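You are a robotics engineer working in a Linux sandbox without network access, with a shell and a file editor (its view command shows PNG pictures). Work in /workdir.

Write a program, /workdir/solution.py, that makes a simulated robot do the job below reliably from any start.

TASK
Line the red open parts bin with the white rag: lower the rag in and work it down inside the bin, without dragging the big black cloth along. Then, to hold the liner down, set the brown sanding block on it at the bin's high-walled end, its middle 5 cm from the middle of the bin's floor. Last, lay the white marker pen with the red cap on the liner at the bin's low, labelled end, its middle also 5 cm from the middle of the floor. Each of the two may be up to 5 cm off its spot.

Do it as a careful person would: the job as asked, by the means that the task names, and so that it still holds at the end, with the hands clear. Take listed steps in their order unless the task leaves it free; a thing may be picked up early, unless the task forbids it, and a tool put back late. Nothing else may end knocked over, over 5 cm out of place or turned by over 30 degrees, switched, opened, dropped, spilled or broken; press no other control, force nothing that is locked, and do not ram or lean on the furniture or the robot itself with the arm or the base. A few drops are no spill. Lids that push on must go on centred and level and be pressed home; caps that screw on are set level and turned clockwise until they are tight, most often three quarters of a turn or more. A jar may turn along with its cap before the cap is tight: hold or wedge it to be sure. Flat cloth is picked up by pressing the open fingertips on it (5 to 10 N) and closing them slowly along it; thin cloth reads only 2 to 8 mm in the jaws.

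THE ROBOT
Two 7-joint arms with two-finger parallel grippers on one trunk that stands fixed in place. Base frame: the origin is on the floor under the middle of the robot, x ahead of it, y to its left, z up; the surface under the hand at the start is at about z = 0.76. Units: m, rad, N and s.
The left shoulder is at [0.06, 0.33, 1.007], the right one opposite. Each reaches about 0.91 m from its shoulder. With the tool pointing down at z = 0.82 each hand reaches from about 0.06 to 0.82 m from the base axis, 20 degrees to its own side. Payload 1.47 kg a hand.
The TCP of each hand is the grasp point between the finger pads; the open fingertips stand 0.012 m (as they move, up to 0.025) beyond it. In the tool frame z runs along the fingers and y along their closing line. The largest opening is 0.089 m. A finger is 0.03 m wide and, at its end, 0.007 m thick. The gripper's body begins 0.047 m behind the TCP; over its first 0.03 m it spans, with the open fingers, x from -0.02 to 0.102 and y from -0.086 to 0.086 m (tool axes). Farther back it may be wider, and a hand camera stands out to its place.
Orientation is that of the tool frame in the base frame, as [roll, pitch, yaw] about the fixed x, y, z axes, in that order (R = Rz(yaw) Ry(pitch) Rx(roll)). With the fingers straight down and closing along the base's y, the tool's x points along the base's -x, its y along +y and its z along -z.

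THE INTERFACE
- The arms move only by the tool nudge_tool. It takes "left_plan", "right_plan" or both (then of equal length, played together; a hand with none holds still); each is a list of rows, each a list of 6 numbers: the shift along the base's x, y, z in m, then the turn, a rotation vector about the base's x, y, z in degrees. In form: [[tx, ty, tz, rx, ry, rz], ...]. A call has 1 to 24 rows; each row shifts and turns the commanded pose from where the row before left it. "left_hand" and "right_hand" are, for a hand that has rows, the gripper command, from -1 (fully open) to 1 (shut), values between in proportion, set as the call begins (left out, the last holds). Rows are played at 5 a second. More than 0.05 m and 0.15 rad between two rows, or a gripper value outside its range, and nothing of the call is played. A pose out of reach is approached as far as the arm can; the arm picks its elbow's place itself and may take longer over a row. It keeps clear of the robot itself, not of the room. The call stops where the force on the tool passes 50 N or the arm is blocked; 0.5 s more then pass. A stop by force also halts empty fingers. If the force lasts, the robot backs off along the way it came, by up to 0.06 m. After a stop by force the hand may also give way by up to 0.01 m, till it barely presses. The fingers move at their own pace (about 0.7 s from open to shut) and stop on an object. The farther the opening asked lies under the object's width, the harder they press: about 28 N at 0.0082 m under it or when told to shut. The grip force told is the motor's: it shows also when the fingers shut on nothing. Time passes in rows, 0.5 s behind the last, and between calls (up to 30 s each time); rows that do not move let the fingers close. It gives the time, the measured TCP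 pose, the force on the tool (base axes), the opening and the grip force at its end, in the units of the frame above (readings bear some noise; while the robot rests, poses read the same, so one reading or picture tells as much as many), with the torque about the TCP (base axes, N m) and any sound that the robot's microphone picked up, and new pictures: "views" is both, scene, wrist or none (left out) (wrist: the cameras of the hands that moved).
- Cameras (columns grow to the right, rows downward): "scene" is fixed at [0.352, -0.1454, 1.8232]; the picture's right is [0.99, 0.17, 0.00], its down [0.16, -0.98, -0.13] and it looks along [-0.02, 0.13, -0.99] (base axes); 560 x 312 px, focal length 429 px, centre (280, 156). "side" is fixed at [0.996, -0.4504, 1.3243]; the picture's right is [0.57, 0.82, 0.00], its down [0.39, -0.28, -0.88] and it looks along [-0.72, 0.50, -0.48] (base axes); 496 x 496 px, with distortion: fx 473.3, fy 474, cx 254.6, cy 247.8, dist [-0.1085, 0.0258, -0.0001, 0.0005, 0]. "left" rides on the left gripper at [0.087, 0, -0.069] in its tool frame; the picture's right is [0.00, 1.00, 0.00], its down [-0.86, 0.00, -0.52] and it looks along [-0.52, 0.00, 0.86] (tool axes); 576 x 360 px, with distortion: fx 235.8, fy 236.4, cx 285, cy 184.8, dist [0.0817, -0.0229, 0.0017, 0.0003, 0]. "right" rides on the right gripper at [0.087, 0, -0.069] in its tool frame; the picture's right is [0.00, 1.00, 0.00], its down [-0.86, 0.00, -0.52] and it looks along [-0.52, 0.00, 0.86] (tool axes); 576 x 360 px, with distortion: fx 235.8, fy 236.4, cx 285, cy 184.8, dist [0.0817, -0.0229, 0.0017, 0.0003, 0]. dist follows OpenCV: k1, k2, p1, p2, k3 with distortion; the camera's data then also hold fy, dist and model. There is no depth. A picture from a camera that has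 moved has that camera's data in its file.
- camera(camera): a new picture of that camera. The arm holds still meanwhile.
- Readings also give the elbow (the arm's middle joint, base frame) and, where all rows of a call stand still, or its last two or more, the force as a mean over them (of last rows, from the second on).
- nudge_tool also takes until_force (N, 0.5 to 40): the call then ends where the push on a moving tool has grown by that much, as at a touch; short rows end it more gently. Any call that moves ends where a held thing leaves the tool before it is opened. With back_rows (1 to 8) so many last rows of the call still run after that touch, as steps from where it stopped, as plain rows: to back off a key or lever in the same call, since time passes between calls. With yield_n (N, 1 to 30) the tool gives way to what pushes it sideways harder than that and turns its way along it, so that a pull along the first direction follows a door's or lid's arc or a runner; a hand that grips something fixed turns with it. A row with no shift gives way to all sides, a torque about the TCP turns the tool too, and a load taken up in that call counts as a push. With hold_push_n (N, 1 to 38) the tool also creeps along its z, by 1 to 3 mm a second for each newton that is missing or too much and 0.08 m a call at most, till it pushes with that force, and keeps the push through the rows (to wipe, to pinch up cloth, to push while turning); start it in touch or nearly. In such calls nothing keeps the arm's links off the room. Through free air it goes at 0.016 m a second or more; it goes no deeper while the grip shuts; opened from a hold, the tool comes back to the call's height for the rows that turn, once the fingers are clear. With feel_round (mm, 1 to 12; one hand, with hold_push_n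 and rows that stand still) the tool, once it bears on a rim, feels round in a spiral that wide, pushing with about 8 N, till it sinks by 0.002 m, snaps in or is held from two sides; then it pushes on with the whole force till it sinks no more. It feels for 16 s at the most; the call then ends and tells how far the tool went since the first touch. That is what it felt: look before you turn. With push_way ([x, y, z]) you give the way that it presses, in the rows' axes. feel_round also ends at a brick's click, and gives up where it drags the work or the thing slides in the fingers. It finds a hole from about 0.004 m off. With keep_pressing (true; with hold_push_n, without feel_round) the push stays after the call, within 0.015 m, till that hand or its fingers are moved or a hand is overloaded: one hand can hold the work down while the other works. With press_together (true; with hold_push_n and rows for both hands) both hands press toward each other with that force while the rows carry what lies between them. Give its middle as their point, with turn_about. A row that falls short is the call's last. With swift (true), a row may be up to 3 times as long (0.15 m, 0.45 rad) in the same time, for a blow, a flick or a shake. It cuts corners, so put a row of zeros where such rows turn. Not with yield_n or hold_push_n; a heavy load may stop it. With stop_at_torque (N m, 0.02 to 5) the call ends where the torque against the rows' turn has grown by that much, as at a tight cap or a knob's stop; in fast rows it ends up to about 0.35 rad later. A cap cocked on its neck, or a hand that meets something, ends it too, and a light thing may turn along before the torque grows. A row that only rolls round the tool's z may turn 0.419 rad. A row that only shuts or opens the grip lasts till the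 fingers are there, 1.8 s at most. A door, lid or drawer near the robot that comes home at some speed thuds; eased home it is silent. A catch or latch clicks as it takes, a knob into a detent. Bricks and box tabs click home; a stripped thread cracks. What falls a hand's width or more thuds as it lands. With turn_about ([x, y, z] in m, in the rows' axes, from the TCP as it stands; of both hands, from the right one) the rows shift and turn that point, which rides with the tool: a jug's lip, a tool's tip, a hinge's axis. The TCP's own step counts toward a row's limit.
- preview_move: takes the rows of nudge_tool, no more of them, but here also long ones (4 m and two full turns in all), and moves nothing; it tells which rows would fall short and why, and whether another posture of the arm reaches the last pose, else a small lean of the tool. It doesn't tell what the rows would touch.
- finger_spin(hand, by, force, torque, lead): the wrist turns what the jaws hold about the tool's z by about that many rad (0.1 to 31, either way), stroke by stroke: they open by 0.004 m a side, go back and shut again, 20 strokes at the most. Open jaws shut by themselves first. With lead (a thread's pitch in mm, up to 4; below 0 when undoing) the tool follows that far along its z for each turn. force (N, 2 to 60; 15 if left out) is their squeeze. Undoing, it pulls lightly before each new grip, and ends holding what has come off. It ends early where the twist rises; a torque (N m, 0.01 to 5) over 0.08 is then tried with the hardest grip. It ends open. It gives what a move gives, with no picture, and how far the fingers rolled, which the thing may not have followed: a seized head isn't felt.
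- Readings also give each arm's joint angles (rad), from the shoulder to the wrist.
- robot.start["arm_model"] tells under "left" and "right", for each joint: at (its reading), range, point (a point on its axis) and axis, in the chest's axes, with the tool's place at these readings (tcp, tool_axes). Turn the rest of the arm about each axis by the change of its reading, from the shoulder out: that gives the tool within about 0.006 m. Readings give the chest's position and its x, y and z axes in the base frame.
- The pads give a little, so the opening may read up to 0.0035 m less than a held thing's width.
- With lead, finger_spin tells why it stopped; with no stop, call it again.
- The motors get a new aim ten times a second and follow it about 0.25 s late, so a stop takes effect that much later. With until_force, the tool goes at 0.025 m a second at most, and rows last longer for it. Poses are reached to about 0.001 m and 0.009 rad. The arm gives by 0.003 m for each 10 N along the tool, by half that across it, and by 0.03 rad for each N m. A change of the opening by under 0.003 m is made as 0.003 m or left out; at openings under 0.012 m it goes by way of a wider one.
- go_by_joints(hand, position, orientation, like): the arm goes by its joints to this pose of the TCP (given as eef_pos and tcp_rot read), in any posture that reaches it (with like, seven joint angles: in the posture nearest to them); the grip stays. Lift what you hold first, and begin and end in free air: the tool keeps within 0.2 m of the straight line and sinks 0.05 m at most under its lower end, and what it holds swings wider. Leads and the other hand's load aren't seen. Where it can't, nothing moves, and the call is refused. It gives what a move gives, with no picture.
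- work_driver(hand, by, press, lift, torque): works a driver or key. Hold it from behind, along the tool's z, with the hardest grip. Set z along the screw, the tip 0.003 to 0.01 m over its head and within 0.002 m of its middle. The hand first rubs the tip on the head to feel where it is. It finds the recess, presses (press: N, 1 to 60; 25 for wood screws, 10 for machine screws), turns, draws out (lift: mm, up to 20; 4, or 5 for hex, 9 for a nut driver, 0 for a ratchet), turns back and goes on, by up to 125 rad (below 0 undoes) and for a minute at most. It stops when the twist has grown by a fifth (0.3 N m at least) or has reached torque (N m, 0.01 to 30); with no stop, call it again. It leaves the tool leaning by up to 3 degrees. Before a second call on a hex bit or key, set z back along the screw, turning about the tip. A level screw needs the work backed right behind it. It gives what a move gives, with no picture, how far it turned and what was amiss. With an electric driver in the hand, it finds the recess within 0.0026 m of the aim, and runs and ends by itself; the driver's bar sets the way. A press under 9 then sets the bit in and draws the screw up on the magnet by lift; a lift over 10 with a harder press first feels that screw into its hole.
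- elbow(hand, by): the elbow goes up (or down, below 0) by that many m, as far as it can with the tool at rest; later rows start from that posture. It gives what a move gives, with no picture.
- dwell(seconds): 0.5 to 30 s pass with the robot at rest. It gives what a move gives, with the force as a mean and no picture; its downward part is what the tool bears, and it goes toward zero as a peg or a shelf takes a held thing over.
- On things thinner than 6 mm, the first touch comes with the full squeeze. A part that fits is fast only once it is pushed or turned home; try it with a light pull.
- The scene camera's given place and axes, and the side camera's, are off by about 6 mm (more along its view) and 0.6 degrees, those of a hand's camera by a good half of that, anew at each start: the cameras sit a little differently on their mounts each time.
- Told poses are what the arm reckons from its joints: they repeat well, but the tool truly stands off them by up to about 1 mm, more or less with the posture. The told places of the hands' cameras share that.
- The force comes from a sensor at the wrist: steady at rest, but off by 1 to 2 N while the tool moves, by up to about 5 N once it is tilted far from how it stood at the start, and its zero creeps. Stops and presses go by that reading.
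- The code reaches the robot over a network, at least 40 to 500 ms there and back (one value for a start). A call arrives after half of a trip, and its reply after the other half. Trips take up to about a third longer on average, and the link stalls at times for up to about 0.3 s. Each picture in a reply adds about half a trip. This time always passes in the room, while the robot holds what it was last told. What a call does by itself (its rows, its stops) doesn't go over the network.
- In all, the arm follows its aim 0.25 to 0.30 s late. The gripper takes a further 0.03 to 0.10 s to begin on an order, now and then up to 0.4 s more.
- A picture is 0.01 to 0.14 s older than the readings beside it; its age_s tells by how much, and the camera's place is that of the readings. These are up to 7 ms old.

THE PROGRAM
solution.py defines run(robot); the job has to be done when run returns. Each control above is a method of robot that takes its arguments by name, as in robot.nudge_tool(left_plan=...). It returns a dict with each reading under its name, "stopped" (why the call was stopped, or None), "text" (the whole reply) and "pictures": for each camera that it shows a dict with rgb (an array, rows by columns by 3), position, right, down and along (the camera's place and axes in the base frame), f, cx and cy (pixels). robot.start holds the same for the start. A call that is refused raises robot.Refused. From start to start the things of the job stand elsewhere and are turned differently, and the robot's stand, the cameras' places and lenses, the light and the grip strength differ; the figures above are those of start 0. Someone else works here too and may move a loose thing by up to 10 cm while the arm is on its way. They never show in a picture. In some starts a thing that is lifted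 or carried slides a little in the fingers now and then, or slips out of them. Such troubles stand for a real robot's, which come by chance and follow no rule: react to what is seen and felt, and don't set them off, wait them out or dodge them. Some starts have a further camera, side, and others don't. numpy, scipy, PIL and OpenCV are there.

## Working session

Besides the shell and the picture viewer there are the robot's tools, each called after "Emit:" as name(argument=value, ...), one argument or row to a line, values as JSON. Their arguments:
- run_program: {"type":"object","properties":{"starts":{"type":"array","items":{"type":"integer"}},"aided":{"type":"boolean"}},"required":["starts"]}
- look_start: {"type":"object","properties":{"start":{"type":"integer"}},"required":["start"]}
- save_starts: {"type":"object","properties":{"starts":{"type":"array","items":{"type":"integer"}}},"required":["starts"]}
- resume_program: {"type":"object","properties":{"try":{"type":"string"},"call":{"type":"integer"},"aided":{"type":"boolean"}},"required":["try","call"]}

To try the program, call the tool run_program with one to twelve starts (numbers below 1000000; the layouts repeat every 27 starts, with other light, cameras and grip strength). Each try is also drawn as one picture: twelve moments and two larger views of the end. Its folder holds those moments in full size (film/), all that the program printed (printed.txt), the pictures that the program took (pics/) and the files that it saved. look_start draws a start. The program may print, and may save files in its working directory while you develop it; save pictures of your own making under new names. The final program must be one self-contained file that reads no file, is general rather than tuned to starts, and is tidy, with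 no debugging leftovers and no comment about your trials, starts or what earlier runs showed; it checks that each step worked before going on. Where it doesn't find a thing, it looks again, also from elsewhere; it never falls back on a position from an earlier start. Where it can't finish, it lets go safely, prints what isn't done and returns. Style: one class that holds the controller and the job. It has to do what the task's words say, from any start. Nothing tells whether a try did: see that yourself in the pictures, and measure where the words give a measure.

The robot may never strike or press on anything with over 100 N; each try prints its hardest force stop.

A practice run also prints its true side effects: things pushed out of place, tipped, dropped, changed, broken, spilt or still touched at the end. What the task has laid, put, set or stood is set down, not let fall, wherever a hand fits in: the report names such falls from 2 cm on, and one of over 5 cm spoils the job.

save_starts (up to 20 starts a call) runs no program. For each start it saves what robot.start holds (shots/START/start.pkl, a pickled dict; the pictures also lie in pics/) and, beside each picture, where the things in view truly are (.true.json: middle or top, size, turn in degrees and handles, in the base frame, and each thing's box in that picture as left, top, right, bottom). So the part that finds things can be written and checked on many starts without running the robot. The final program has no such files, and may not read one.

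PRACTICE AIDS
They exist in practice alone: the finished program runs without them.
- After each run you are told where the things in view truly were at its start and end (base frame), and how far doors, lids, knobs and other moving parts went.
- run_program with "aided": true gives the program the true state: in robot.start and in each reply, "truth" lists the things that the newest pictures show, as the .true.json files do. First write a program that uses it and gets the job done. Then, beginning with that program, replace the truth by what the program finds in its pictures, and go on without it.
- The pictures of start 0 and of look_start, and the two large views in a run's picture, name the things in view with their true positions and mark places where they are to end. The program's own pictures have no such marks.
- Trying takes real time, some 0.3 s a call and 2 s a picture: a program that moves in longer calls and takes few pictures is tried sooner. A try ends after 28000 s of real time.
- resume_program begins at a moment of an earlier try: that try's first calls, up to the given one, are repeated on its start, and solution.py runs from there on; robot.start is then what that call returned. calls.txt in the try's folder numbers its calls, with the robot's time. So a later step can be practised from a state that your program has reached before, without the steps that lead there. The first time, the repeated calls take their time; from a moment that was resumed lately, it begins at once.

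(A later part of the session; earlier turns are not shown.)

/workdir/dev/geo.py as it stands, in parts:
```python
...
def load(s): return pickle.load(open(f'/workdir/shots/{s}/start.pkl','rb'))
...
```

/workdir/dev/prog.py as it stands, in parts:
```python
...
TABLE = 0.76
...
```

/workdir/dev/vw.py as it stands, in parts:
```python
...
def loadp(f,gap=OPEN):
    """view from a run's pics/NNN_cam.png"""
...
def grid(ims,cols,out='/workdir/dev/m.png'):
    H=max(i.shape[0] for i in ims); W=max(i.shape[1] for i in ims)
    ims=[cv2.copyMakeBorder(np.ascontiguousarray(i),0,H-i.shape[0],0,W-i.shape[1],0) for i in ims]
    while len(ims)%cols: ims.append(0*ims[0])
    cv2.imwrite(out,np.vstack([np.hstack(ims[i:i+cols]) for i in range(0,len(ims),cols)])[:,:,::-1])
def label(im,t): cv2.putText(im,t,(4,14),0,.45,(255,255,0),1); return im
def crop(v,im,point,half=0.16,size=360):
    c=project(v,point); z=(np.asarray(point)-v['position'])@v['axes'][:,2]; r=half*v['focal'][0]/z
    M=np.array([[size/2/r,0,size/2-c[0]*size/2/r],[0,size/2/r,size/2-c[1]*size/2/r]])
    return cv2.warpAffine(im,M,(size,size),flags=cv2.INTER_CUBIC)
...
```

Emit:
run_program(
  starts=[106,107,108,109,110,111,112,113,114,115,116,117],
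)

```text
start 106: the program ran to its end; ended at 274 s after 137 calls; force stops 0; side effects: none; picture: runs/037_start106/film.png
truly, at the start (base frame, m): white rag middle [0.778, -0.085, 0.771], its own corners [[0.621, -0.084, 0.762], [0.7, -0.143, 0.761], [0.952, -0.166, 0.761], [0.835, 0.019, 0.761]], 90% lying open; red parts bin middle [0.47, -0.056, 0.822], turned 6.0 degrees; sanding block middle [0.664, -0.251, 0.775], turned 89.0 degrees; reject bin top [0.47, -0.056, 0.764], turned 6.0 degrees; marker pen middle [0.314, 0.224, 0.769], turned 65.0 degrees
truly, at the end (base frame, m): white rag middle [0.457, -0.027, 0.781], its own corners [[0.429, 0.026, 0.78], [0.482, 0.058, 0.797], [0.549, -0.158, 0.814], [0.428, -0.086, 0.826]], 58% lying open; red parts bin middle [0.47, -0.056, 0.823], turned 6.0 degrees; sanding block middle [0.466, -0.017, 0.785], turned 142.0 degrees; reject bin top [0.47, -0.056, 0.764], turned 6.0 degrees; marker pen middle [0.484, -0.108, 0.776], turned -43.0 degrees; sander lever middle [0.68, -0.471, 0.867], turned to -11.0 degrees (shut -11.0, open 1.0)
truly, parts that move: sander lever turns from -11 (shut) to 1 (open) degrees: -11 at the start, -11 to -11 on the way, -11 at the end; sander pad turns from 0 (shut) to 360 (open) degrees: -0 at the start, -0 to -0 on the way, -0 at the end; blow gun trigger turns from 0 (shut) to 15 (open) degrees: -0 at the start, -0 to -0 on the way, -0 at the end
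The sanding block is set down 0.8 cm from its spot.
The marker pen is set down 1.1 cm from its spot.
The job is done. The liner covers 90 % of the bin's floor.

start 107: the program ran to its end; ended at 277 s after 124 calls; force stops 0; side effects: none; picture: runs/037_start107/film.png
truly, at the start (base frame, m): white rag middle [0.728, 0.015, 0.771], its own corners [[0.571, 0.016, 0.762], [0.65, -0.043, 0.761], [0.902, -0.066, 0.761], [0.785, 0.119, 0.761]], 90% lying open; red parts bin middle [0.304, 0.107, 0.822], turned 0.0 degrees; sanding block middle [0.37, -0.123, 0.775], turned -29.0 degrees; reject bin top [0.304, 0.107, 0.764], turned 0.0 degrees; marker pen middle [0.378, 0.348, 0.769], turned -135.0 degrees
truly, at the end (base frame, m): white rag middle [0.3, 0.151, 0.787], its own corners [[0.301, 0.178, 0.851], [0.358, 0.212, 0.809], [0.369, -0.005, 0.774], [0.255, 0.122, 0.816]], 60% lying open; red parts bin middle [0.304, 0.107, 0.823], turned 0.0 degrees; sanding block middle [0.301, 0.144, 0.781], turned -46.0 degrees; reject bin top [0.304, 0.107, 0.764], turned 0.0 degrees; marker pen middle [0.313, 0.058, 0.775], turned 134.0 degrees; sander lever middle [0.63, -0.371, 0.867], turned to -11.0 degrees (shut -11.0, open 1.0)
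truly, parts that move: sander lever turns from -11 (shut) to 1 (open) degrees: -11 at the start, -11 to -11 on the way, -11 at the end; sander pad turns from 0 (shut) to 360 (open) degrees: -0 at the start, -0 to -0 on the way, -0 at the end
The sanding block is set down 1.0 cm from its spot.
The marker pen is set down 1.1 cm from its spot.
The job is done. The liner covers 92 % of the bin's floor.

start 108: the program ran to its end; ended at 303 s after 143 calls; force stops 0; side effects: none; picture: runs/037_start108/film.png
truly, at the start (base frame, m): white rag middle [0.678, -0.035, 0.771], its own corners [[0.521, -0.034, 0.762], [0.6, -0.093, 0.761], [0.852, -0.116, 0.761], [0.735, 0.069, 0.761]], 90% lying open; red parts bin middle [0.329, -0.041, 0.822], turned -100.0 degrees; sanding block middle [0.519, -0.211, 0.775], turned 15.0 degrees; reject bin top [0.329, -0.041, 0.764], turned -100.0 degrees; marker pen middle [0.278, 0.226, 0.769], turned 146.0 degrees
truly, at the end (base frame, m): white rag middle [0.361, -0.041, 0.778], its own corners [[0.417, -0.052, 0.769], [0.409, -0.103, 0.806], [0.219, -0.086, 0.794], [0.336, 0.002, 0.79]], 62% lying open; red parts bin middle [0.329, -0.041, 0.823], turned -100.0 degrees; sanding block middle [0.374, -0.045, 0.783], turned 37.0 degrees; reject bin top [0.329, -0.041, 0.764], turned -100.0 degrees; marker pen middle [0.279, -0.025, 0.776], turned 33.0 degrees; sander lever middle [0.58, -0.421, 0.867], turned to -11.0 degrees (shut -11.0, open 1.0); air sander middle [0.58, -0.434, 0.818], turned -90.0 degrees; sanded steel tube middle [0.62, 0.45, 0.798], turned -14.0 degrees
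truly, parts that move: sander lever turns from -11 (shut) to 1 (open) degrees: -11 at the start, -11 to -11 on the way, -11 at the end; sander pad turns from 0 (shut) to 360 (open) degrees: -0 at the start, -0 to -0 on the way, -0 at the end; blow gun trigger turns from 0 (shut) to 15 (open) degrees: -0 at the start, -0 to -0 on the way, -0 at the end
The sanding block is set down 0.6 cm from its spot.
The marker pen is set down 0.8 cm from its spot.
The job is done. The liner covers 96 % of the bin's floor.

start 109: the program ran to its end; ended at 266 s after 127 calls; force stops 0; side effects: none; picture: runs/037_start109/film.png
truly, at the start (base frame, m): white rag middle [0.728, -0.085, 0.771], its own corners [[0.571, -0.084, 0.762], [0.65, -0.143, 0.761], [0.902, -0.166, 0.761], [0.785, 0.019, 0.761]], 90% lying open; red parts bin middle [0.409, -0.095, 0.822], turned -159.0 degrees; sanding block middle [0.447, -0.414, 0.775], turned 24.0 degrees; reject bin top [0.409, -0.095, 0.764], turned -159.0 degrees; marker pen middle [0.3, 0.176, 0.769], turned 150.0 degrees; sander lever middle [0.63, -0.471, 0.867], turned to -11.0 degrees (shut -11.0, open 1.0)
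truly, at the end (base frame, m): white rag middle [0.432, -0.132, 0.783], its own corners [[0.46, -0.18, 0.789], [0.407, -0.195, 0.815], [0.31, -0.014, 0.794], [0.454, -0.085, 0.812]], 59% lying open; red parts bin middle [0.409, -0.095, 0.823], turned -159.0 degrees; sanding block middle [0.428, -0.131, 0.781], turned -20.0 degrees; reject bin top [0.409, -0.095, 0.764], turned -159.0 degrees; marker pen middle [0.397, -0.045, 0.774], turned 156.0 degrees; sander lever middle [0.63, -0.471, 0.867], turned to -11.0 degrees (shut -11.0, open 1.0); air sander middle [0.63, -0.484, 0.818], turned -90.0 degrees
truly, parts that move: sander lever turns from -11 (shut) to 1 (open) degrees: -11 at the start, -11 to -11 on the way, -11 at the end; sander pad turns from 0 (shut) to 360 (open) degrees: -0 at the start, -0 to -0 on the way, -0 at the end; blow gun trigger turns from 0 (shut) to 15 (open) degrees: -0 at the start, -0 to -0 on the way, -0 at the end
The sanding block is set down 1.1 cm from its spot.
The marker pen is set down 0.3 cm from its spot.
The job is done. The liner covers 91 % of the bin's floor.

start 110: the program ran to its end; ended at 257 s after 124 calls; force stops 0; side effects: none; picture: runs/037_start110/film.png
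truly, at the start (base frame, m): white rag middle [0.728, -0.035, 0.771], its own corners [[0.571, -0.034, 0.762], [0.65, -0.093, 0.761], [0.902, -0.116, 0.761], [0.785, 0.069, 0.761]], 90% lying open; red parts bin middle [0.414, 0.066, 0.822], turned -18.0 degrees; sanding block middle [0.456, -0.193, 0.775], turned 7.0 degrees; reject bin top [0.414, 0.066, 0.764], turned -18.0 degrees; marker pen middle [0.446, 0.3, 0.769], turned -93.0 degrees
truly, at the end (base frame, m): white rag middle [0.419, 0.112, 0.79], its own corners [[0.434, 0.136, 0.855], [0.494, 0.158, 0.798], [0.436, -0.054, 0.803], [0.37, 0.082, 0.825]], 58% lying open; red parts bin middle [0.414, 0.066, 0.823], turned -18.0 degrees; sanding block middle [0.432, 0.105, 0.783], turned 25.0 degrees; reject bin top [0.414, 0.066, 0.764], turned -18.0 degrees; marker pen middle [0.392, 0.02, 0.775], turned -150.0 degrees; sander lever middle [0.63, -0.421, 0.867], turned to -11.0 degrees (shut -11.0, open 1.0)
truly, parts that move: sander lever turns from -11 (shut) to 1 (open) degrees: -11 at the start, -11 to -11 on the way, -11 at the end; sander pad turns from 0 (shut) to 360 (open) degrees: -0 at the start, -0 to -0 on the way, -0 at the end
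The sanding block is set down 1.1 cm from its spot.
The marker pen is set down 0.6 cm from its spot.
The job is done. The liner covers 93 % of the bin's floor.

start 111: the program ran to its end; ended at 279 s after 155 calls; force stops 0; side effects: none; picture: runs/037_start111/film.png
truly, at the start (base frame, m): white rag middle [0.728, -0.035, 0.771], its own corners [[0.571, -0.034, 0.762], [0.65, -0.093, 0.761], [0.902, -0.116, 0.761], [0.785, 0.069, 0.761]], 90% lying open; red parts bin middle [0.394, -0.058, 0.822], turned -79.0 degrees; sanding block middle [0.432, -0.225, 0.775], turned -157.0 degrees; reject bin top [0.394, -0.058, 0.764], turned -79.0 degrees; marker pen middle [0.29, 0.161, 0.769], turned 67.0 degrees
truly, at the end (base frame, m): white rag middle [0.434, -0.041, 0.784], its own corners [[0.458, -0.031, 0.805], [0.499, -0.08, 0.814], [0.297, -0.144, 0.773], [0.394, -0.01, 0.82]], 59% lying open; red parts bin middle [0.394, -0.058, 0.823], turned -79.0 degrees; sanding block middle [0.432, -0.045, 0.782], turned -124.0 degrees; reject bin top [0.394, -0.058, 0.764], turned -79.0 degrees; marker pen middle [0.343, -0.077, 0.774], turned 54.0 degrees; sander lever middle [0.63, -0.421, 0.867], turned to -11.0 degrees (shut -11.0, open 1.0)
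truly, parts that move: sander lever turns from -11 (shut) to 1 (open) degrees: -11 at the start, -11 to -11 on the way, -11 at the end; sander pad turns from 0 (shut) to 360 (open) degrees: -0 at the start, -0 to -0 on the way, -0 at the end
The sanding block is set down 1.3 cm from its spot.
The marker pen is set down 0.8 cm from its spot.
The job is done. The liner covers 93 % of the bin's floor.

start 112: the program ran to its end; ended at 277 s after 132 calls; force stops 0; side effects: none; picture: runs/037_start112/film.png
truly, at the start (base frame, m): white rag middle [0.678, -0.085, 0.771], its own corners [[0.521, -0.084, 0.762], [0.6, -0.143, 0.761], [0.852, -0.166, 0.761], [0.735, 0.019, 0.761]], 90% lying open; red parts bin middle [0.261, -0.077, 0.822], turned -177.0 degrees; sanding block middle [0.372, -0.309, 0.775], turned -22.0 degrees; reject bin top [0.261, -0.077, 0.764], turned -177.0 degrees; marker pen middle [0.339, 0.182, 0.769], turned 105.0 degrees
truly, at the end (base frame, m): white rag middle [0.262, -0.11, 0.781], its own corners [[0.264, -0.152, 0.842], [0.208, -0.178, 0.806], [0.196, 0.011, 0.791], [0.331, -0.087, 0.769]], 60% lying open; red parts bin middle [0.261, -0.077, 0.823], turned -177.0 degrees; sanding block middle [0.269, -0.115, 0.783], turned -42.0 degrees; reject bin top [0.261, -0.077, 0.764], turned -177.0 degrees; marker pen middle [0.266, -0.028, 0.775], turned 140.0 degrees; air sander middle [0.58, -0.484, 0.818], turned -90.0 degrees; sander pad middle [0.58, -0.46, 0.768], turned to -0.0 degrees (shut 0.0, open 360.0); used P240 sanding disc middle [0.58, -0.46, 0.76], turned -90.0 degrees
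truly, parts that move: sander pad turns from 0 (shut) to 360 (open) degrees: -0 at the start, -0 to -0 on the way, -0 at the end; sander lever turns from -11 (shut) to 1 (open) degrees: -11 at the start, -11 to -11 on the way, -11 at the end
The sanding block is set down 1.0 cm from its spot.
The marker pen is set down 0.8 cm from its spot.
The job is done. The liner covers 93 % of the bin's floor.

start 113: the program ran to its end; ended at 285 s after 155 calls; force stops 0; side effects: none; picture: runs/037_start113/film.png
truly, at the start (base frame, m): white rag middle [0.728, -0.035, 0.771], its own corners [[0.571, -0.034, 0.762], [0.65, -0.093, 0.761], [0.902, -0.116, 0.761], [0.785, 0.069, 0.761]], 90% lying open; red parts bin middle [0.382, -0.05, 0.822], turned -106.0 degrees; sanding block middle [0.629, -0.283, 0.775], turned -23.0 degrees; reject bin top [0.382, -0.05, 0.764], turned -106.0 degrees; marker pen middle [0.4, 0.119, 0.769], turned 13.0 degrees
truly, at the end (base frame, m): white rag middle [0.43, -0.057, 0.786], its own corners [[0.452, -0.063, 0.849], [0.473, -0.127, 0.814], [0.259, -0.073, 0.787], [0.421, -0.015, 0.794]], 59% lying open; red parts bin middle [0.382, -0.05, 0.823], turned -106.0 degrees; sanding block middle [0.421, -0.057, 0.783], turned 31.0 degrees; reject bin top [0.382, -0.05, 0.764], turned -106.0 degrees; marker pen middle [0.336, -0.027, 0.773], turned -153.0 degrees; sander lever middle [0.63, -0.421, 0.867], turned to -11.0 degrees (shut -11.0, open 1.0); air sander middle [0.63, -0.434, 0.818], turned -90.0 degrees
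truly, parts that move: sander lever turns from -11 (shut) to 1 (open) degrees: -11 at the start, -11 to -11 on the way, -11 at the end; sander pad turns from 0 (shut) to 360 (open) degrees: -0 at the start, -0 to -0 on the way, -0 at the end; blow gun trigger turns from 0 (shut) to 15 (open) degrees: -0 at the start, -0 to -0 on the way, -0 at the end
The sanding block is set down 1.1 cm from its spot.
The marker pen is set down 0.9 cm from its spot.
The job is done. The liner covers 93 % of the bin's floor.

start 114: the program ran to its end; ended at 301 s after 144 calls; force stops 0; side effects: none; picture: runs/037_start114/film.png
truly, at the start (base frame, m): white rag middle [0.778, -0.035, 0.771], its own corners [[0.621, -0.034, 0.762], [0.7, -0.093, 0.761], [0.952, -0.116, 0.761], [0.835, 0.069, 0.761]], 90% lying open; red parts bin middle [0.421, -0.033, 0.822], turned 81.0 degrees; sanding block middle [0.448, -0.329, 0.775], turned 174.0 degrees; reject bin top [0.421, -0.033, 0.764], turned 81.0 degrees; marker pen middle [0.412, 0.231, 0.769], turned -87.0 degrees
truly, at the end (base frame, m): white rag middle [0.382, -0.038, 0.788], its own corners [[0.347, -0.034, 0.842], [0.316, 0.018, 0.792], [0.534, 0.02, 0.819], [0.438, -0.083, 0.819]], 60% lying open; red parts bin middle [0.421, -0.033, 0.823], turned 81.0 degrees; sanding block middle [0.381, -0.02, 0.784], turned -56.0 degrees; reject bin top [0.421, -0.033, 0.764], turned 81.0 degrees; marker pen middle [0.467, -0.044, 0.774], turned -51.0 degrees
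truly, parts that move: sander lever turns from -11 (shut) to 1 (open) degrees: -11 at the start, -11 to -11 on the way, -11 at the end; sander pad turns from 0 (shut) to 360 (open) degrees: -0 at the start, -0 to -0 on the way, -0 at the end; blow gun trigger turns from 0 (shut) to 15 (open) degrees: -0 at the start, -0 to -0 on the way, -0 at the end
The sanding block is set down 1.1 cm from its spot.
The marker pen is set down 0.8 cm from its spot.
The job is done. The liner covers 94 % of the bin's floor.

start 115: the program ran to its end; ended at 243 s after 131 calls; force stops 0; side effects: none; picture: runs/037_start115/film.png
truly, at the start (base frame, m): white rag middle [0.678, 0.015, 0.771], its own corners [[0.521, 0.016, 0.762], [0.6, -0.043, 0.761], [0.852, -0.066, 0.761], [0.735, 0.119, 0.761]], 90% lying open; red parts bin middle [0.348, 0.018, 0.822], turned -111.0 degrees; sanding block middle [0.58, -0.19, 0.775], turned -34.0 degrees; reject bin top [0.348, 0.018, 0.764], turned -111.0 degrees; marker pen middle [0.329, 0.208, 0.769], turned 9.0 degrees; sander lever middle [0.58, -0.371, 0.867], turned to -11.0 degrees (shut -11.0, open 1.0)
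truly, at the end (base frame, m): white rag middle [0.381, 0.007, 0.78], its own corners [[0.42, 0.0, 0.807], [0.429, -0.058, 0.808], [0.231, 0.007, 0.814], [0.36, 0.071, 0.769]], 60% lying open; red parts bin middle [0.348, 0.018, 0.823], turned -111.0 degrees; sanding block middle [0.385, 0.006, 0.782], turned 27.0 degrees; reject bin top [0.348, 0.018, 0.764], turned -111.0 degrees; marker pen middle [0.307, 0.042, 0.777], turned 29.0 degrees; sander lever middle [0.58, -0.371, 0.867], turned to -11.0 degrees (shut -11.0, open 1.0); air sander middle [0.58, -0.384, 0.818], turned -90.0 degrees; sanded steel tube middle [0.62, 0.5, 0.798], turned -14.0 degrees
truly, parts that move: sander lever turns from -11 (shut) to 1 (open) degrees: -11 at the start, -11 to -11 on the way, -11 at the end; sander pad turns from 0 (shut) to 360 (open) degrees: -0 at the start, -0 to -0 on the way, -0 at the end; blow gun trigger turns from 0 (shut) to 15 (open) degrees: -0 at the start, -0 to -0 on the way, -0 at the end
The sanding block is set down 1.2 cm from its spot.
The marker pen is set down 1.1 cm from its spot.
The job is done. The liner covers 92 % of the bin's floor.

start 116: the program ran to its end; ended at 296 s after 144 calls; force stops 0; side effects: none; picture: runs/037_start116/film.png
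truly, at the start (base frame, m): white rag middle [0.678, -0.035, 0.771], its own corners [[0.521, -0.034, 0.762], [0.6, -0.093, 0.761], [0.852, -0.116, 0.761], [0.735, 0.069, 0.761]], 90% lying open; red parts bin middle [0.277, -0.014, 0.822], turned 3.0 degrees; sanding block middle [0.327, -0.377, 0.775], turned 40.0 degrees; reject bin top [0.277, -0.014, 0.764], turned 3.0 degrees; marker pen middle [0.254, 0.206, 0.769], turned 175.0 degrees; sander lever middle [0.58, -0.421, 0.867], turned to -11.0 degrees (shut -11.0, open 1.0); air sander middle [0.58, -0.434, 0.818], turned -90.0 degrees
truly, at the end (base frame, m): white rag middle [0.266, 0.027, 0.783], its own corners [[0.267, 0.077, 0.791], [0.308, 0.083, 0.815], [0.346, -0.122, 0.789], [0.229, -0.005, 0.819]], 60% lying open; red parts bin middle [0.277, -0.014, 0.823], turned 3.0 degrees; sanding block middle [0.272, 0.026, 0.783], turned 141.0 degrees; reject bin top [0.277, -0.014, 0.764], turned 3.0 degrees; marker pen middle [0.285, -0.066, 0.775], turned -40.0 degrees; sander lever middle [0.58, -0.421, 0.867], turned to -11.0 degrees (shut -11.0, open 1.0); air sander middle [0.58, -0.434, 0.818], turned -90.0 degrees; sanded steel tube middle [0.62, 0.45, 0.798], turned -14.0 degrees
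truly, parts that move: sander lever turns from -11 (shut) to 1 (open) degrees: -11 at the start, -11 to -11 on the way, -11 at the end; sander pad turns from 0 (shut) to 360 (open) degrees: -0 at the start, -0 to -0 on the way, -0 at the end; blow gun trigger turns from 0 (shut) to 15 (open) degrees: -0 at the start, -0 to -0 on the way, -0 at the end
The sanding block is set down 1.0 cm from its spot.
The marker pen is set down 0.7 cm from its spot.
The job is done. The liner covers 90 % of the bin's floor.

start 117: the program ran to its end; ended at 309 s after 152 calls; force stops 0; side effects: none; picture: runs/037_start117/film.png
truly, at the start (base frame, m): white rag middle [0.778, 0.015, 0.771], its own corners [[0.621, 0.016, 0.762], [0.7, -0.043, 0.761], [0.952, -0.066, 0.761], [0.835, 0.119, 0.761]], 90% lying open; red parts bin middle [0.371, 0.0, 0.822], turned 179.0 degrees; sanding block middle [0.684, -0.203, 0.775], turned -67.0 degrees; reject bin top [0.371, 0.0, 0.764], turned 179.0 degrees; marker pen middle [0.442, 0.289, 0.769], turned 46.0 degrees
truly, at the end (base frame, m): white rag middle [0.377, -0.048, 0.789], its own corners [[0.381, -0.07, 0.848], [0.319, -0.11, 0.812], [0.318, 0.113, 0.782], [0.416, -0.019, 0.816]], 60% lying open; red parts bin middle [0.371, 0.0, 0.823], turned 179.0 degrees; sanding block middle [0.365, -0.032, 0.782], turned -44.0 degrees; reject bin top [0.371, 0.0, 0.764], turned 179.0 degrees; marker pen middle [0.381, 0.05, 0.775], turned -45.0 degrees
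truly, parts that move: sander lever turns from -11 (shut) to 1 (open) degrees: -11 at the start, -11 to -11 on the way, -11 at the end; sander pad turns from 0 (shut) to 360 (open) degrees: -0 at the start, -0 to -0 on the way, -0 at the end; blow gun trigger turns from 0 (shut) to 15 (open) degrees: -0 at the start, -0 to -0 on the way, -0 at the end
The sanding block is set down 1.7 cm from its spot.
The marker pen is set down 1.0 cm from its spot.
The job is done. The liner covers 91 % of the bin's floor.
```

```bash
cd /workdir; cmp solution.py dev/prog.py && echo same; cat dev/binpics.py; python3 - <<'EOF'
import numpy as np
# start: bin xy, yaw, block xyz, pen xyz, rag corners (true end state from the run's report)
D={106:((.47,-.056),6,(.466,-.017,.785),(.484,-.108,.776),[[0.429,0.026,0.78],[0.482,0.058,0.797],[0.549,-0.158,0.814],[0.428,-0.086,0.826]]),
107:((.304,.107),0,(.301,.144,.781),(.313,.058,.775),[[0.301,0.178,0.851],[0.358,0.212,0.809],[0.369,-0.005,0.774],[0.255,0.122,0.816]]),
108:((.329,-.041),-100,(.374,-.045,.783),(.279,-.025,.776),[[0.417,-0.052,0.769],[0.409,-0.103,0.806],[0.219,-0.086,0.794],[0.336,0.002,0.79]]),
109:((.409,-.095),-159,(.428,-.131,.781),(.397,-.045,.774),[[0.46,-0.18,0.789],[0.407,-0.195,0.815],[0.31,-0.014,0.794],[0.454,-0.085,0.812]]),
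110:((.414,.066),-18,(.432,.105,.783),(.392,.02,.775),[[0.434,0.136,0.855],[0.494,0.158,0.798],[0.436,-0.054,0.803],[0.37,0.082,0.825]]),
111:((.394,-.058),-79,(.432,-.045,.782),(.343,-.077,.774),[[0.458,-0.031,0.805],[0.499,-0.08,0.814],[0.297,-0.144,0.773],[0.394,-0.01,0.82]]),
112:((.261,-.077),-177,(.269,-.115,.783),(.266,-.028,.775),[[0.264,-0.152,0.842],[0.208,-0.178,0.806],[0.196,0.011,0.791],[0.331,-0.087,0.769]]),
113:((.382,-.05),-106,(.421,-.057,.783),(.336,-.027,.773),[[0.452,-0.063,0.849],[0.473,-0.127,0.814],[0.259,-0.073,0.787],[0.421,-0.015,0.794]]),
114:((.421,-.033),81,(.381,-.02,.784),(.467,-.044,.774),[[0.347,-0.034,0.842],[0.316,0.018,0.792],[0.534,0.02,0.819],[0.438,-0.083,0.819]]),
115:((.348,.018),-111,(.385,.006,.782),(.307,.042,.777),[[0.42,0.0,0.807],[0.429,-0.058,0.808],[0.231,0.007,0.814],[0.36,0.071,0.769]]),
116:((.277,-.014),3,(.272,.026,.783),(.285,-.066,.775),[[0.267,0.077,0.791],[0.308,0.083,0.815],[0.346,-0.122,0.789],[0.229,-0.005,0.819]]),
117:((.371,0),179,(.365,-.032,.782),(.381,.05,.775),[[0.381,-0.07,0.848],[0.319,-0.11,0.812],[0.318,0.113,0.782],[0.416,-0.019,0.816]])}
for k,(b,y,bl,pn,c) in D.items():
    a=np.radians(y); U=np.array([np.cos(a),np.sin(a)]); V=np.array([-U[1],U[0]]); b=np.array(b)
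    loc=np.array([[(np.array(p[:2])-b)@U,(np.array(p[:2])-b)@V,p[2]-.76] for p in c])
    print(k,'block off %.1f cm'%(100*np.linalg.norm(bl[:2]-b-.05*V)),'pen off %.1f cm'%(100*np.linalg.norm(pn[:2]-b+.05*V)),'rag corners max|u| %.3f max|v| %.3f top %.3f'%(abs(loc[:,0]).max(),abs(loc[:,1]).max(),loc[:,2].max()))
print(' '.join(f'037_start{k},{v[0][0]},{v[0][1]}' for k,v in D.items()))
EOF
```

```text
same
"""crops round the bin of all wrist pictures that show it from above: RUNDIR x y"""
import sys; sys.path.insert(0,'/workdir/dev')
from vw import *
ims=[]
for a in sys.argv[1:]:
    run,x,y=a.split(','); P=np.array([float(x),float(y),TABLE+.05])
    for f in sorted(glob.glob(f'runs/{run}/pics/*[tf]t.png')+glob.glob(f'runs/{run}/pics/*right.png'))[3:]:
        v,T=loadp(f); c=project(v,P)
        if np.linalg.norm(v['position'][:2]-P[:2])<.16 and v['position'][2]>1.07 and int(os.path.basename(f)[:3])>30:
            ims.append(label(crop(v,v['rgb'].clip(0,255).astype(np.uint8),P,.17,280),run[4:]+' '+os.path.basename(f)[:5]))
grid(ims,6)
106 block off 1.1 cm pen off 0.9 cm rag corners max|u| 0.068 max|v| 0.112 top 0.066
107 block off 1.3 cm pen off 0.9 cm rag corners max|u| 0.065 max|v| 0.112 top 0.091
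108 block off 0.6 cm pen off 0.7 cm rag corners max|u| 0.063 max|v| 0.101 top 0.046
109 block off 1.1 cm pen off 0.7 cm rag corners max|u| 0.063 max|v| 0.111 top 0.055
110 block off 0.9 cm pen off 0.7 cm rag corners max|u| 0.058 max|v| 0.112 top 0.095
111 block off 1.2 cm pen off 1.0 cm rag corners max|u| 0.066 max|v| 0.112 top 0.060
112 block off 1.3 cm pen off 0.8 cm rag corners max|u| 0.069 max|v| 0.098 top 0.082
113 block off 1.1 cm pen off 0.9 cm rag corners max|u| 0.056 max|v| 0.112 top 0.089
114 block off 1.1 cm pen off 0.5 cm rag corners max|u| 0.070 max|v| 0.112 top 0.082
115 block off 1.1 cm pen off 0.8 cm rag corners max|u| 0.054 max|v| 0.105 top 0.054
116 block off 1.0 cm pen off 0.6 cm rag corners max|u| 0.063 max|v| 0.111 top 0.059
117 block off 1.9 cm pen off 0.9 cm rag corners max|u| 0.055 max|v| 0.112 top 0.088
037_start106,0.47,-0.056 037_start107,0.304,0.107 037_start108,0.329,-0.041 037_start109,0.409,-0.095 037_start110,0.414,0.066 037_start111,0.394,-0.058 037_start112,0.261,-0.077 037_start113,0.382,-0.05 037_start114,0.421,-0.033 037_start115,0.348,0.018 037_start116,0.277,-0.014 037_start117,0.371,0
```

View /workdir/runs/037_start111/film.png

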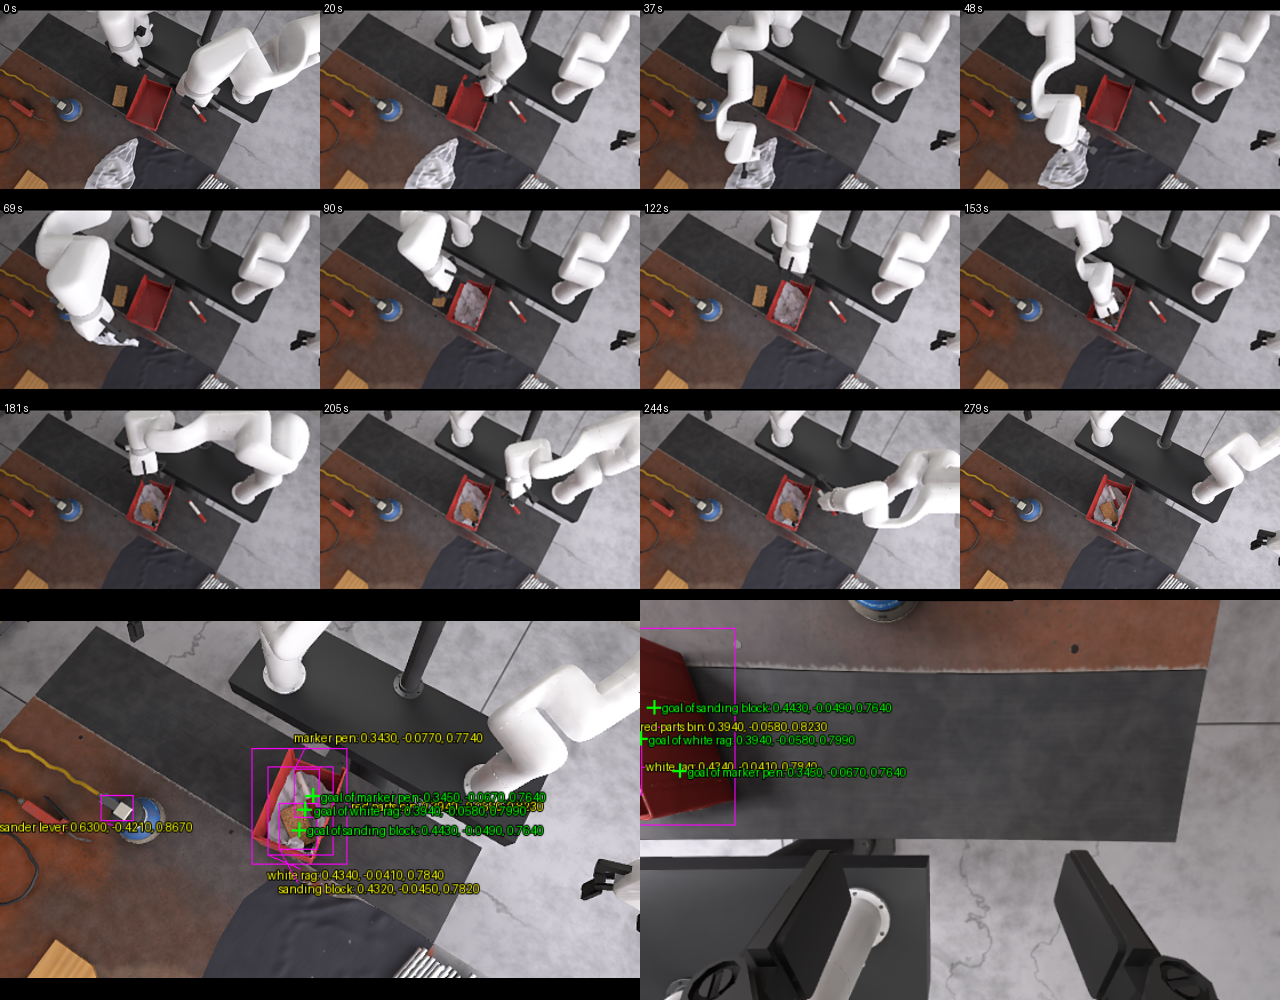

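```bash
cd /workdir; cat > dev/ends.py <<'EOF'
"""last-but-one wrist picture (the program's own final check) of unaided runs: RUN,x,y ..."""
import sys; sys.path.insert(0,'/workdir/dev')
from vw import *
ims=[]
for a in sys.argv[1:]:
    run,x,y=a.split(','); P=np.array([float(x),float(y),TABLE+.04])
    fs=sorted(glob.glob(f'runs/{run}/pics/*left.png')+glob.glob(f'runs/{run}/pics/*right.png'))
    v,T=loadp(fs[-2]); ims.append(label(crop(v,v['rgb'].clip(0,255).astype(np.uint8),P,.15,330),run[4:]))
grid(ims,4)
EOF
python3 dev/ends.py 037_start106,0.47,-0.056 037_start107,0.304,0.107 037_start108,0.329,-0.041 037_start109,0.409,-0.095 037_start110,0.414,0.066 037_start111,0.394,-0.058 037_start112,0.261,-0.077 037_start113,0.382,-0.05 037_start114,0.421,-0.033 037_start115,0.348,0.018 037_start116,0.277,-0.014 037_start117,0.371,0; head -c 900 runs/037_start111/calls.txt; echo; for d in runs/037_*; do echo $d $(grep -c -i "left the tool" $d/calls.txt) $(grep -c -i "thud" $d/calls.txt); done
```

```text
1 5.5 s nudge_tool
2 7.5 s nudge_tool
3 7.7 s camera
4 8.3 s preview_move
5 10.1 s nudge_tool
6 10.2 s camera
7 10.9 s preview_move
8 13.0 s nudge_tool
9 13.1 s camera
10 14.1 s preview_move
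11 19.6 s nudge_tool
12 20.6 s nudge_tool
13 20.8 s camera
14 22.0 s camera
15 23.1 s camera
16 23.4 s camera
17 23.6 s preview_move
18 26.9 s nudge_tool
19 27.0 s camera
20 27.3 s preview_move
21 27.5 s preview_move
22 29.5 s nudge_tool
23 37.1 s nudge_tool
24 39.7 s nudge_tool
25 42.4 s nudge_tool
26 42.5 s preview_move
27 44.4 s nudge_tool
28 44.5 s camera
29 44.8 s preview_move
30 48.0 s nudge_tool
31 55.6 s nudge_tool
32 56.7 s nudge_tool
33 58.8 s nudge_tool
34 60.4 s nudge_tool
35 63.5 s nudge_tool
36 65.4 s nudge_tool
37 69.1 s nudge_tool
38 72.4 s nudge_tool
39 72.5 s camera
40 78.7 s nudge_tool
41 81.7 s nudge_tool
42 85.2 s nudge_tool
43 86.5 s nudge_tool
44 88.4 s nudge_tool
45 88.5 s pre
runs/037_start106 0 0
runs/037_start107 0 0
runs/037_start108 0 0
runs/037_start109 0 0
runs/037_start110 0 0
runs/037_start111 0 0
runs/037_start112 0 0
runs/037_start113 0 0
runs/037_start114 0 0
runs/037_start115 0 0
runs/037_start116 0 0
runs/037_start117 0 0
```

View /workdir/dev/m.png

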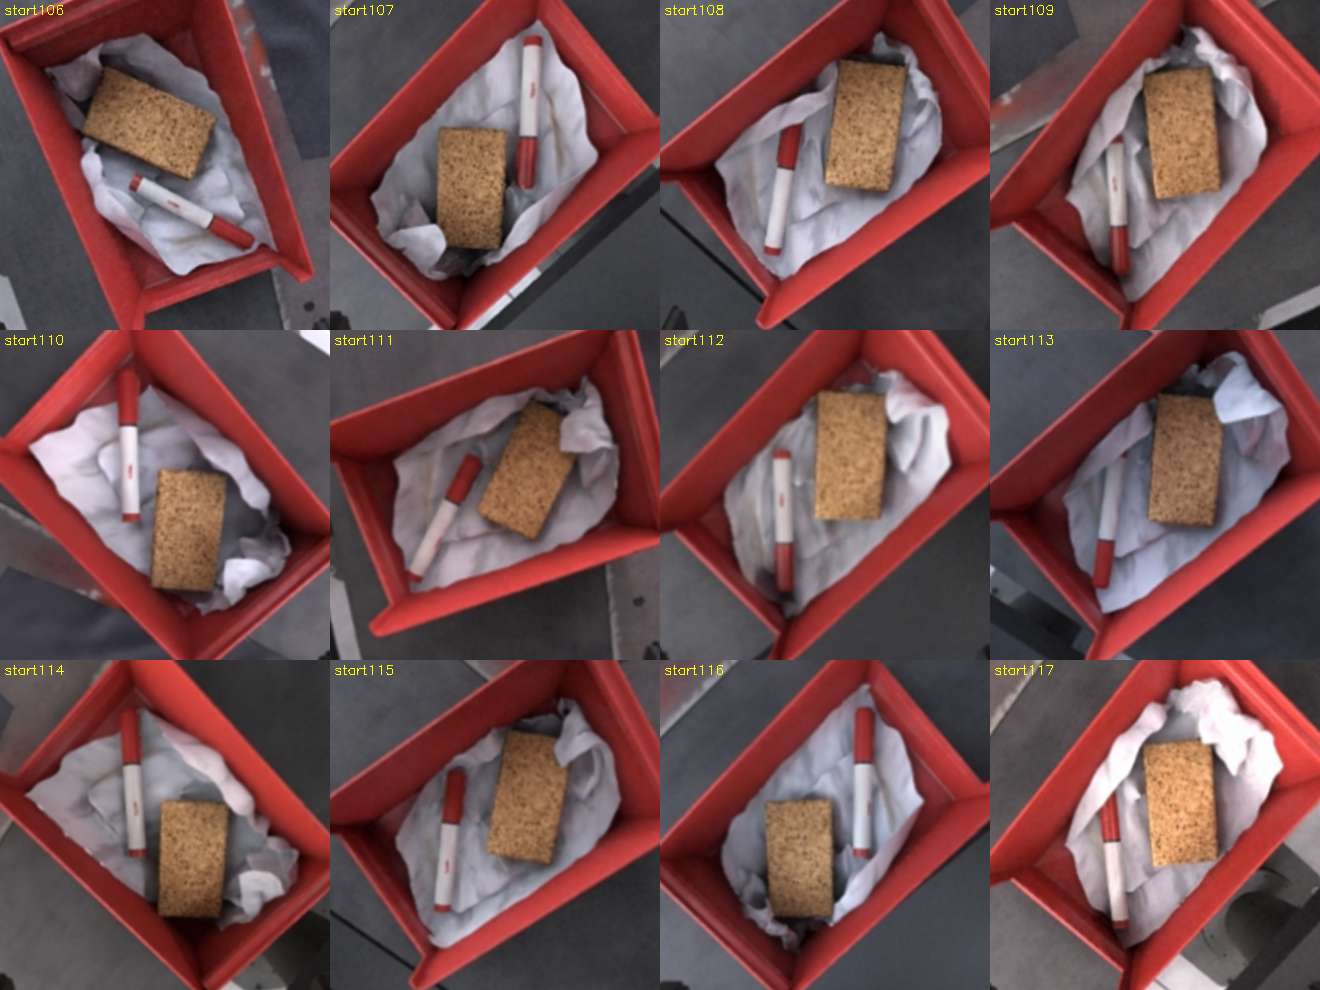

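```bash
cd /workdir; cat > dev/grips.py <<'EOF'
"""grasps per unaided run, from the wrist pictures taken at table level: GLOB"""
import sys,glob,json,os,numpy as np
for d in sorted(glob.glob('runs/'+sys.argv[1])):
    out=[]
    for f in sorted(glob.glob(d+'/pics/*left.json')+glob.glob(d+'/pics/*right.json')):
        p=json.load(open(f))['position']
        if p[2]<0.93: out.append(f"{os.path.basename(f)[:5]}({p[0]:.2f},{p[1]:.2f})")
    print(d[5:],len(out),*out)
EOF
python3 dev/grips.py '037_*' | cut -c1-200
```

```text
037_start106 2 103_r(0.63,-0.22) 142_l(0.34,0.28)
037_start107 2 090_r(0.31,-0.09) 129_l(0.42,0.39)
037_start108 2 092_r(0.59,-0.19) 152_l(0.21,0.25)
037_start109 2 091_r(0.51,-0.38) 132_l(0.36,0.14)
037_start110 2 090_r(0.53,-0.18) 131_l(0.45,0.23)
037_start111 4 086_r(0.50,-0.20) 125_l(0.31,0.22) 141_l(0.29,0.18) 160_l(0.30,0.03)
037_start112 2 099_r(0.44,-0.33) 138_l(0.36,0.12)
037_start113 4 090_r(0.70,-0.31) 128_l(0.46,0.14) 141_l(0.46,0.13) 161_l(0.49,0.15)
037_start114 2 112_r(0.52,-0.34) 151_l(0.42,0.16)
037_start115 2 098_r(0.64,-0.23) 136_l(0.40,0.22)
037_start116 2 089_r(0.38,-0.33) 150_l(0.18,0.21)
037_start117 4 090_r(0.65,-0.13) 130_l(0.49,0.34) 146_l(0.52,0.30) 161_l(0.53,0.32)
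```

```bash
cd /workdir; python3 - <<'EOF'
import sys; sys.path.insert(0,'dev')
from vw import *
import json
ims=[]
for run,lo,hi in (('037_start111',120,163),('037_start113',123,164),('037_start117',125,164)):
    fs=[f for f in sorted(glob.glob(f'runs/{run}/pics/*left.png')) if lo<=int(os.path.basename(f)[:3])<=hi]
    row=[]
    for f in fs[:12]:
        z=json.load(open(f[:-4]+'.json'))['position'][2]
        row.append(label(cv2.resize(cv2.imread(f)[:,:,::-1].copy(),(256,160),interpolation=cv2.INTER_AREA),f'{run[9:]} {os.path.basename(f)[:3]} z{z:.2f}'))
    while len(row)%6: row.append(0*row[0])
    ims+=row
grid(ims,6)
EOF
for r in 111 113 117; do echo $r; grep -v preview runs/037_start$r/calls.txt | awk '$2>195 && $2<275{printf "%s:%s%s ",$1,$2,substr($4,1,1)}'; echo; done | cut -c1-900
```

```text
111
101:195.3n 102:195.4c 103:197.0n 105:199.8n 106:201.2n 107:201.4c 109:203.1n 110:203.3c 112:205.3n 113:205.4c 114:206.8n 115:213.9n 116:215.3n 117:215.5c 118:217.2n 119:218.5n 120:220.1n 122:221.8n 123:221.9c 125:223.8n 126:223.9c 128:229.9n 129:231.0n 130:231.2c 131:232.6n 132:239.6n 133:241.1n 134:241.2c 135:244.2n 137:246.8n 138:246.9c 140:249.4n 141:257.1n 142:258.4n 143:259.8n 144:262.2n 145:266.3n 147:269.3n 148:269.4c 150:272.1n 151:272.3c 153:274.4n 154:274.5c 
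113
99:196.5n 100:196.7c 101:198.0n 102:205.1n 103:206.6n 104:206.7c 105:209.3n 106:210.6n 108:212.2n 109:212.3c 111:214.3n 112:214.5c 113:215.8n 114:222.9n 115:224.3n 116:224.5c 117:227.4n 119:229.5n 120:230.8n 122:232.4n 123:232.5c 124:233.9c 125:235.3c 127:238.5n 128:238.6c 130:240.9n 131:241.1c 132:242.5n 133:249.5n 134:251.0n 135:251.1c 136:254.1n 138:256.9n 139:257.1c 141:259.7n 142:267.3n 143:268.8n 144:270.1n 145:272.5n 147:274.1n 148:274.3c 
117
88:198.8n 89:199.2c 91:206.2n 92:207.4n 93:207.7c 94:208.9c 96:212.9n 97:213.2c 99:216.4n 100:216.7c 101:218.3n 102:225.5n 103:227.2n 104:227.4c 105:230.4n 106:231.9n 108:233.8n 109:234.1c 111:236.3n 112:236.6c 114:239.0n 115:239.3c 116:240.9n 117:248.1n 118:249.8n 119:250.1c 120:252.6n 121:254.0n 122:255.3n 124:257.2n 125:257.5c 127:259.8n 128:260.1c 129:261.7n 130:268.9n 131:270.5n 132:270.8c 133:274.0n 
```

View /workdir/dev/m.png

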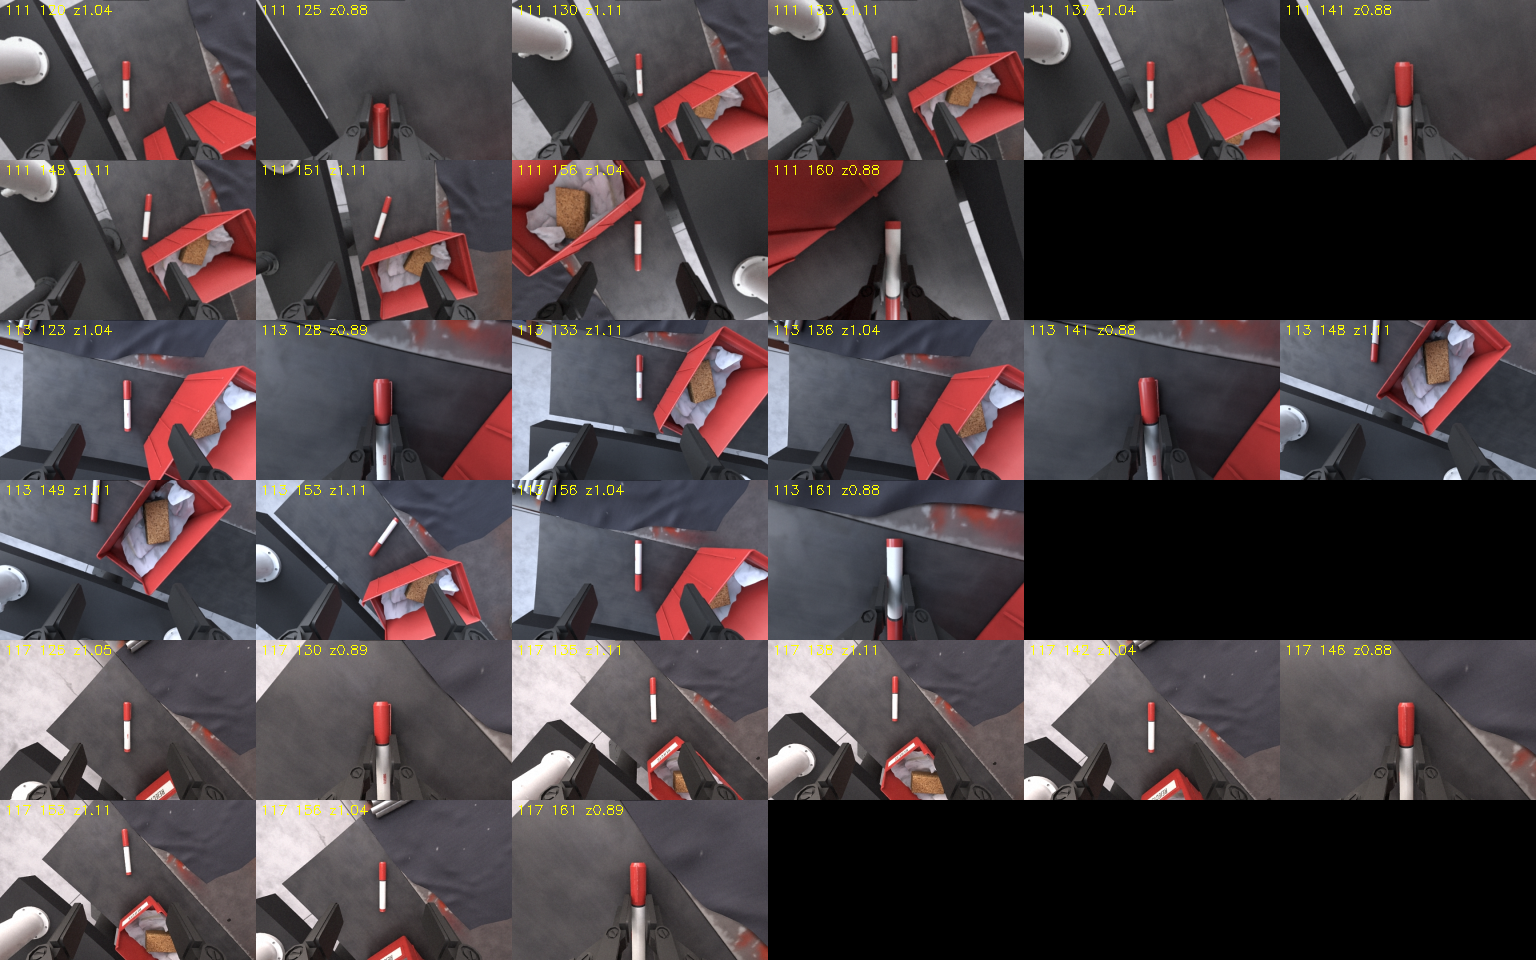

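```bash
cd /workdir; cmp solution.py dev/prog.py
```

```text
(no output)
```

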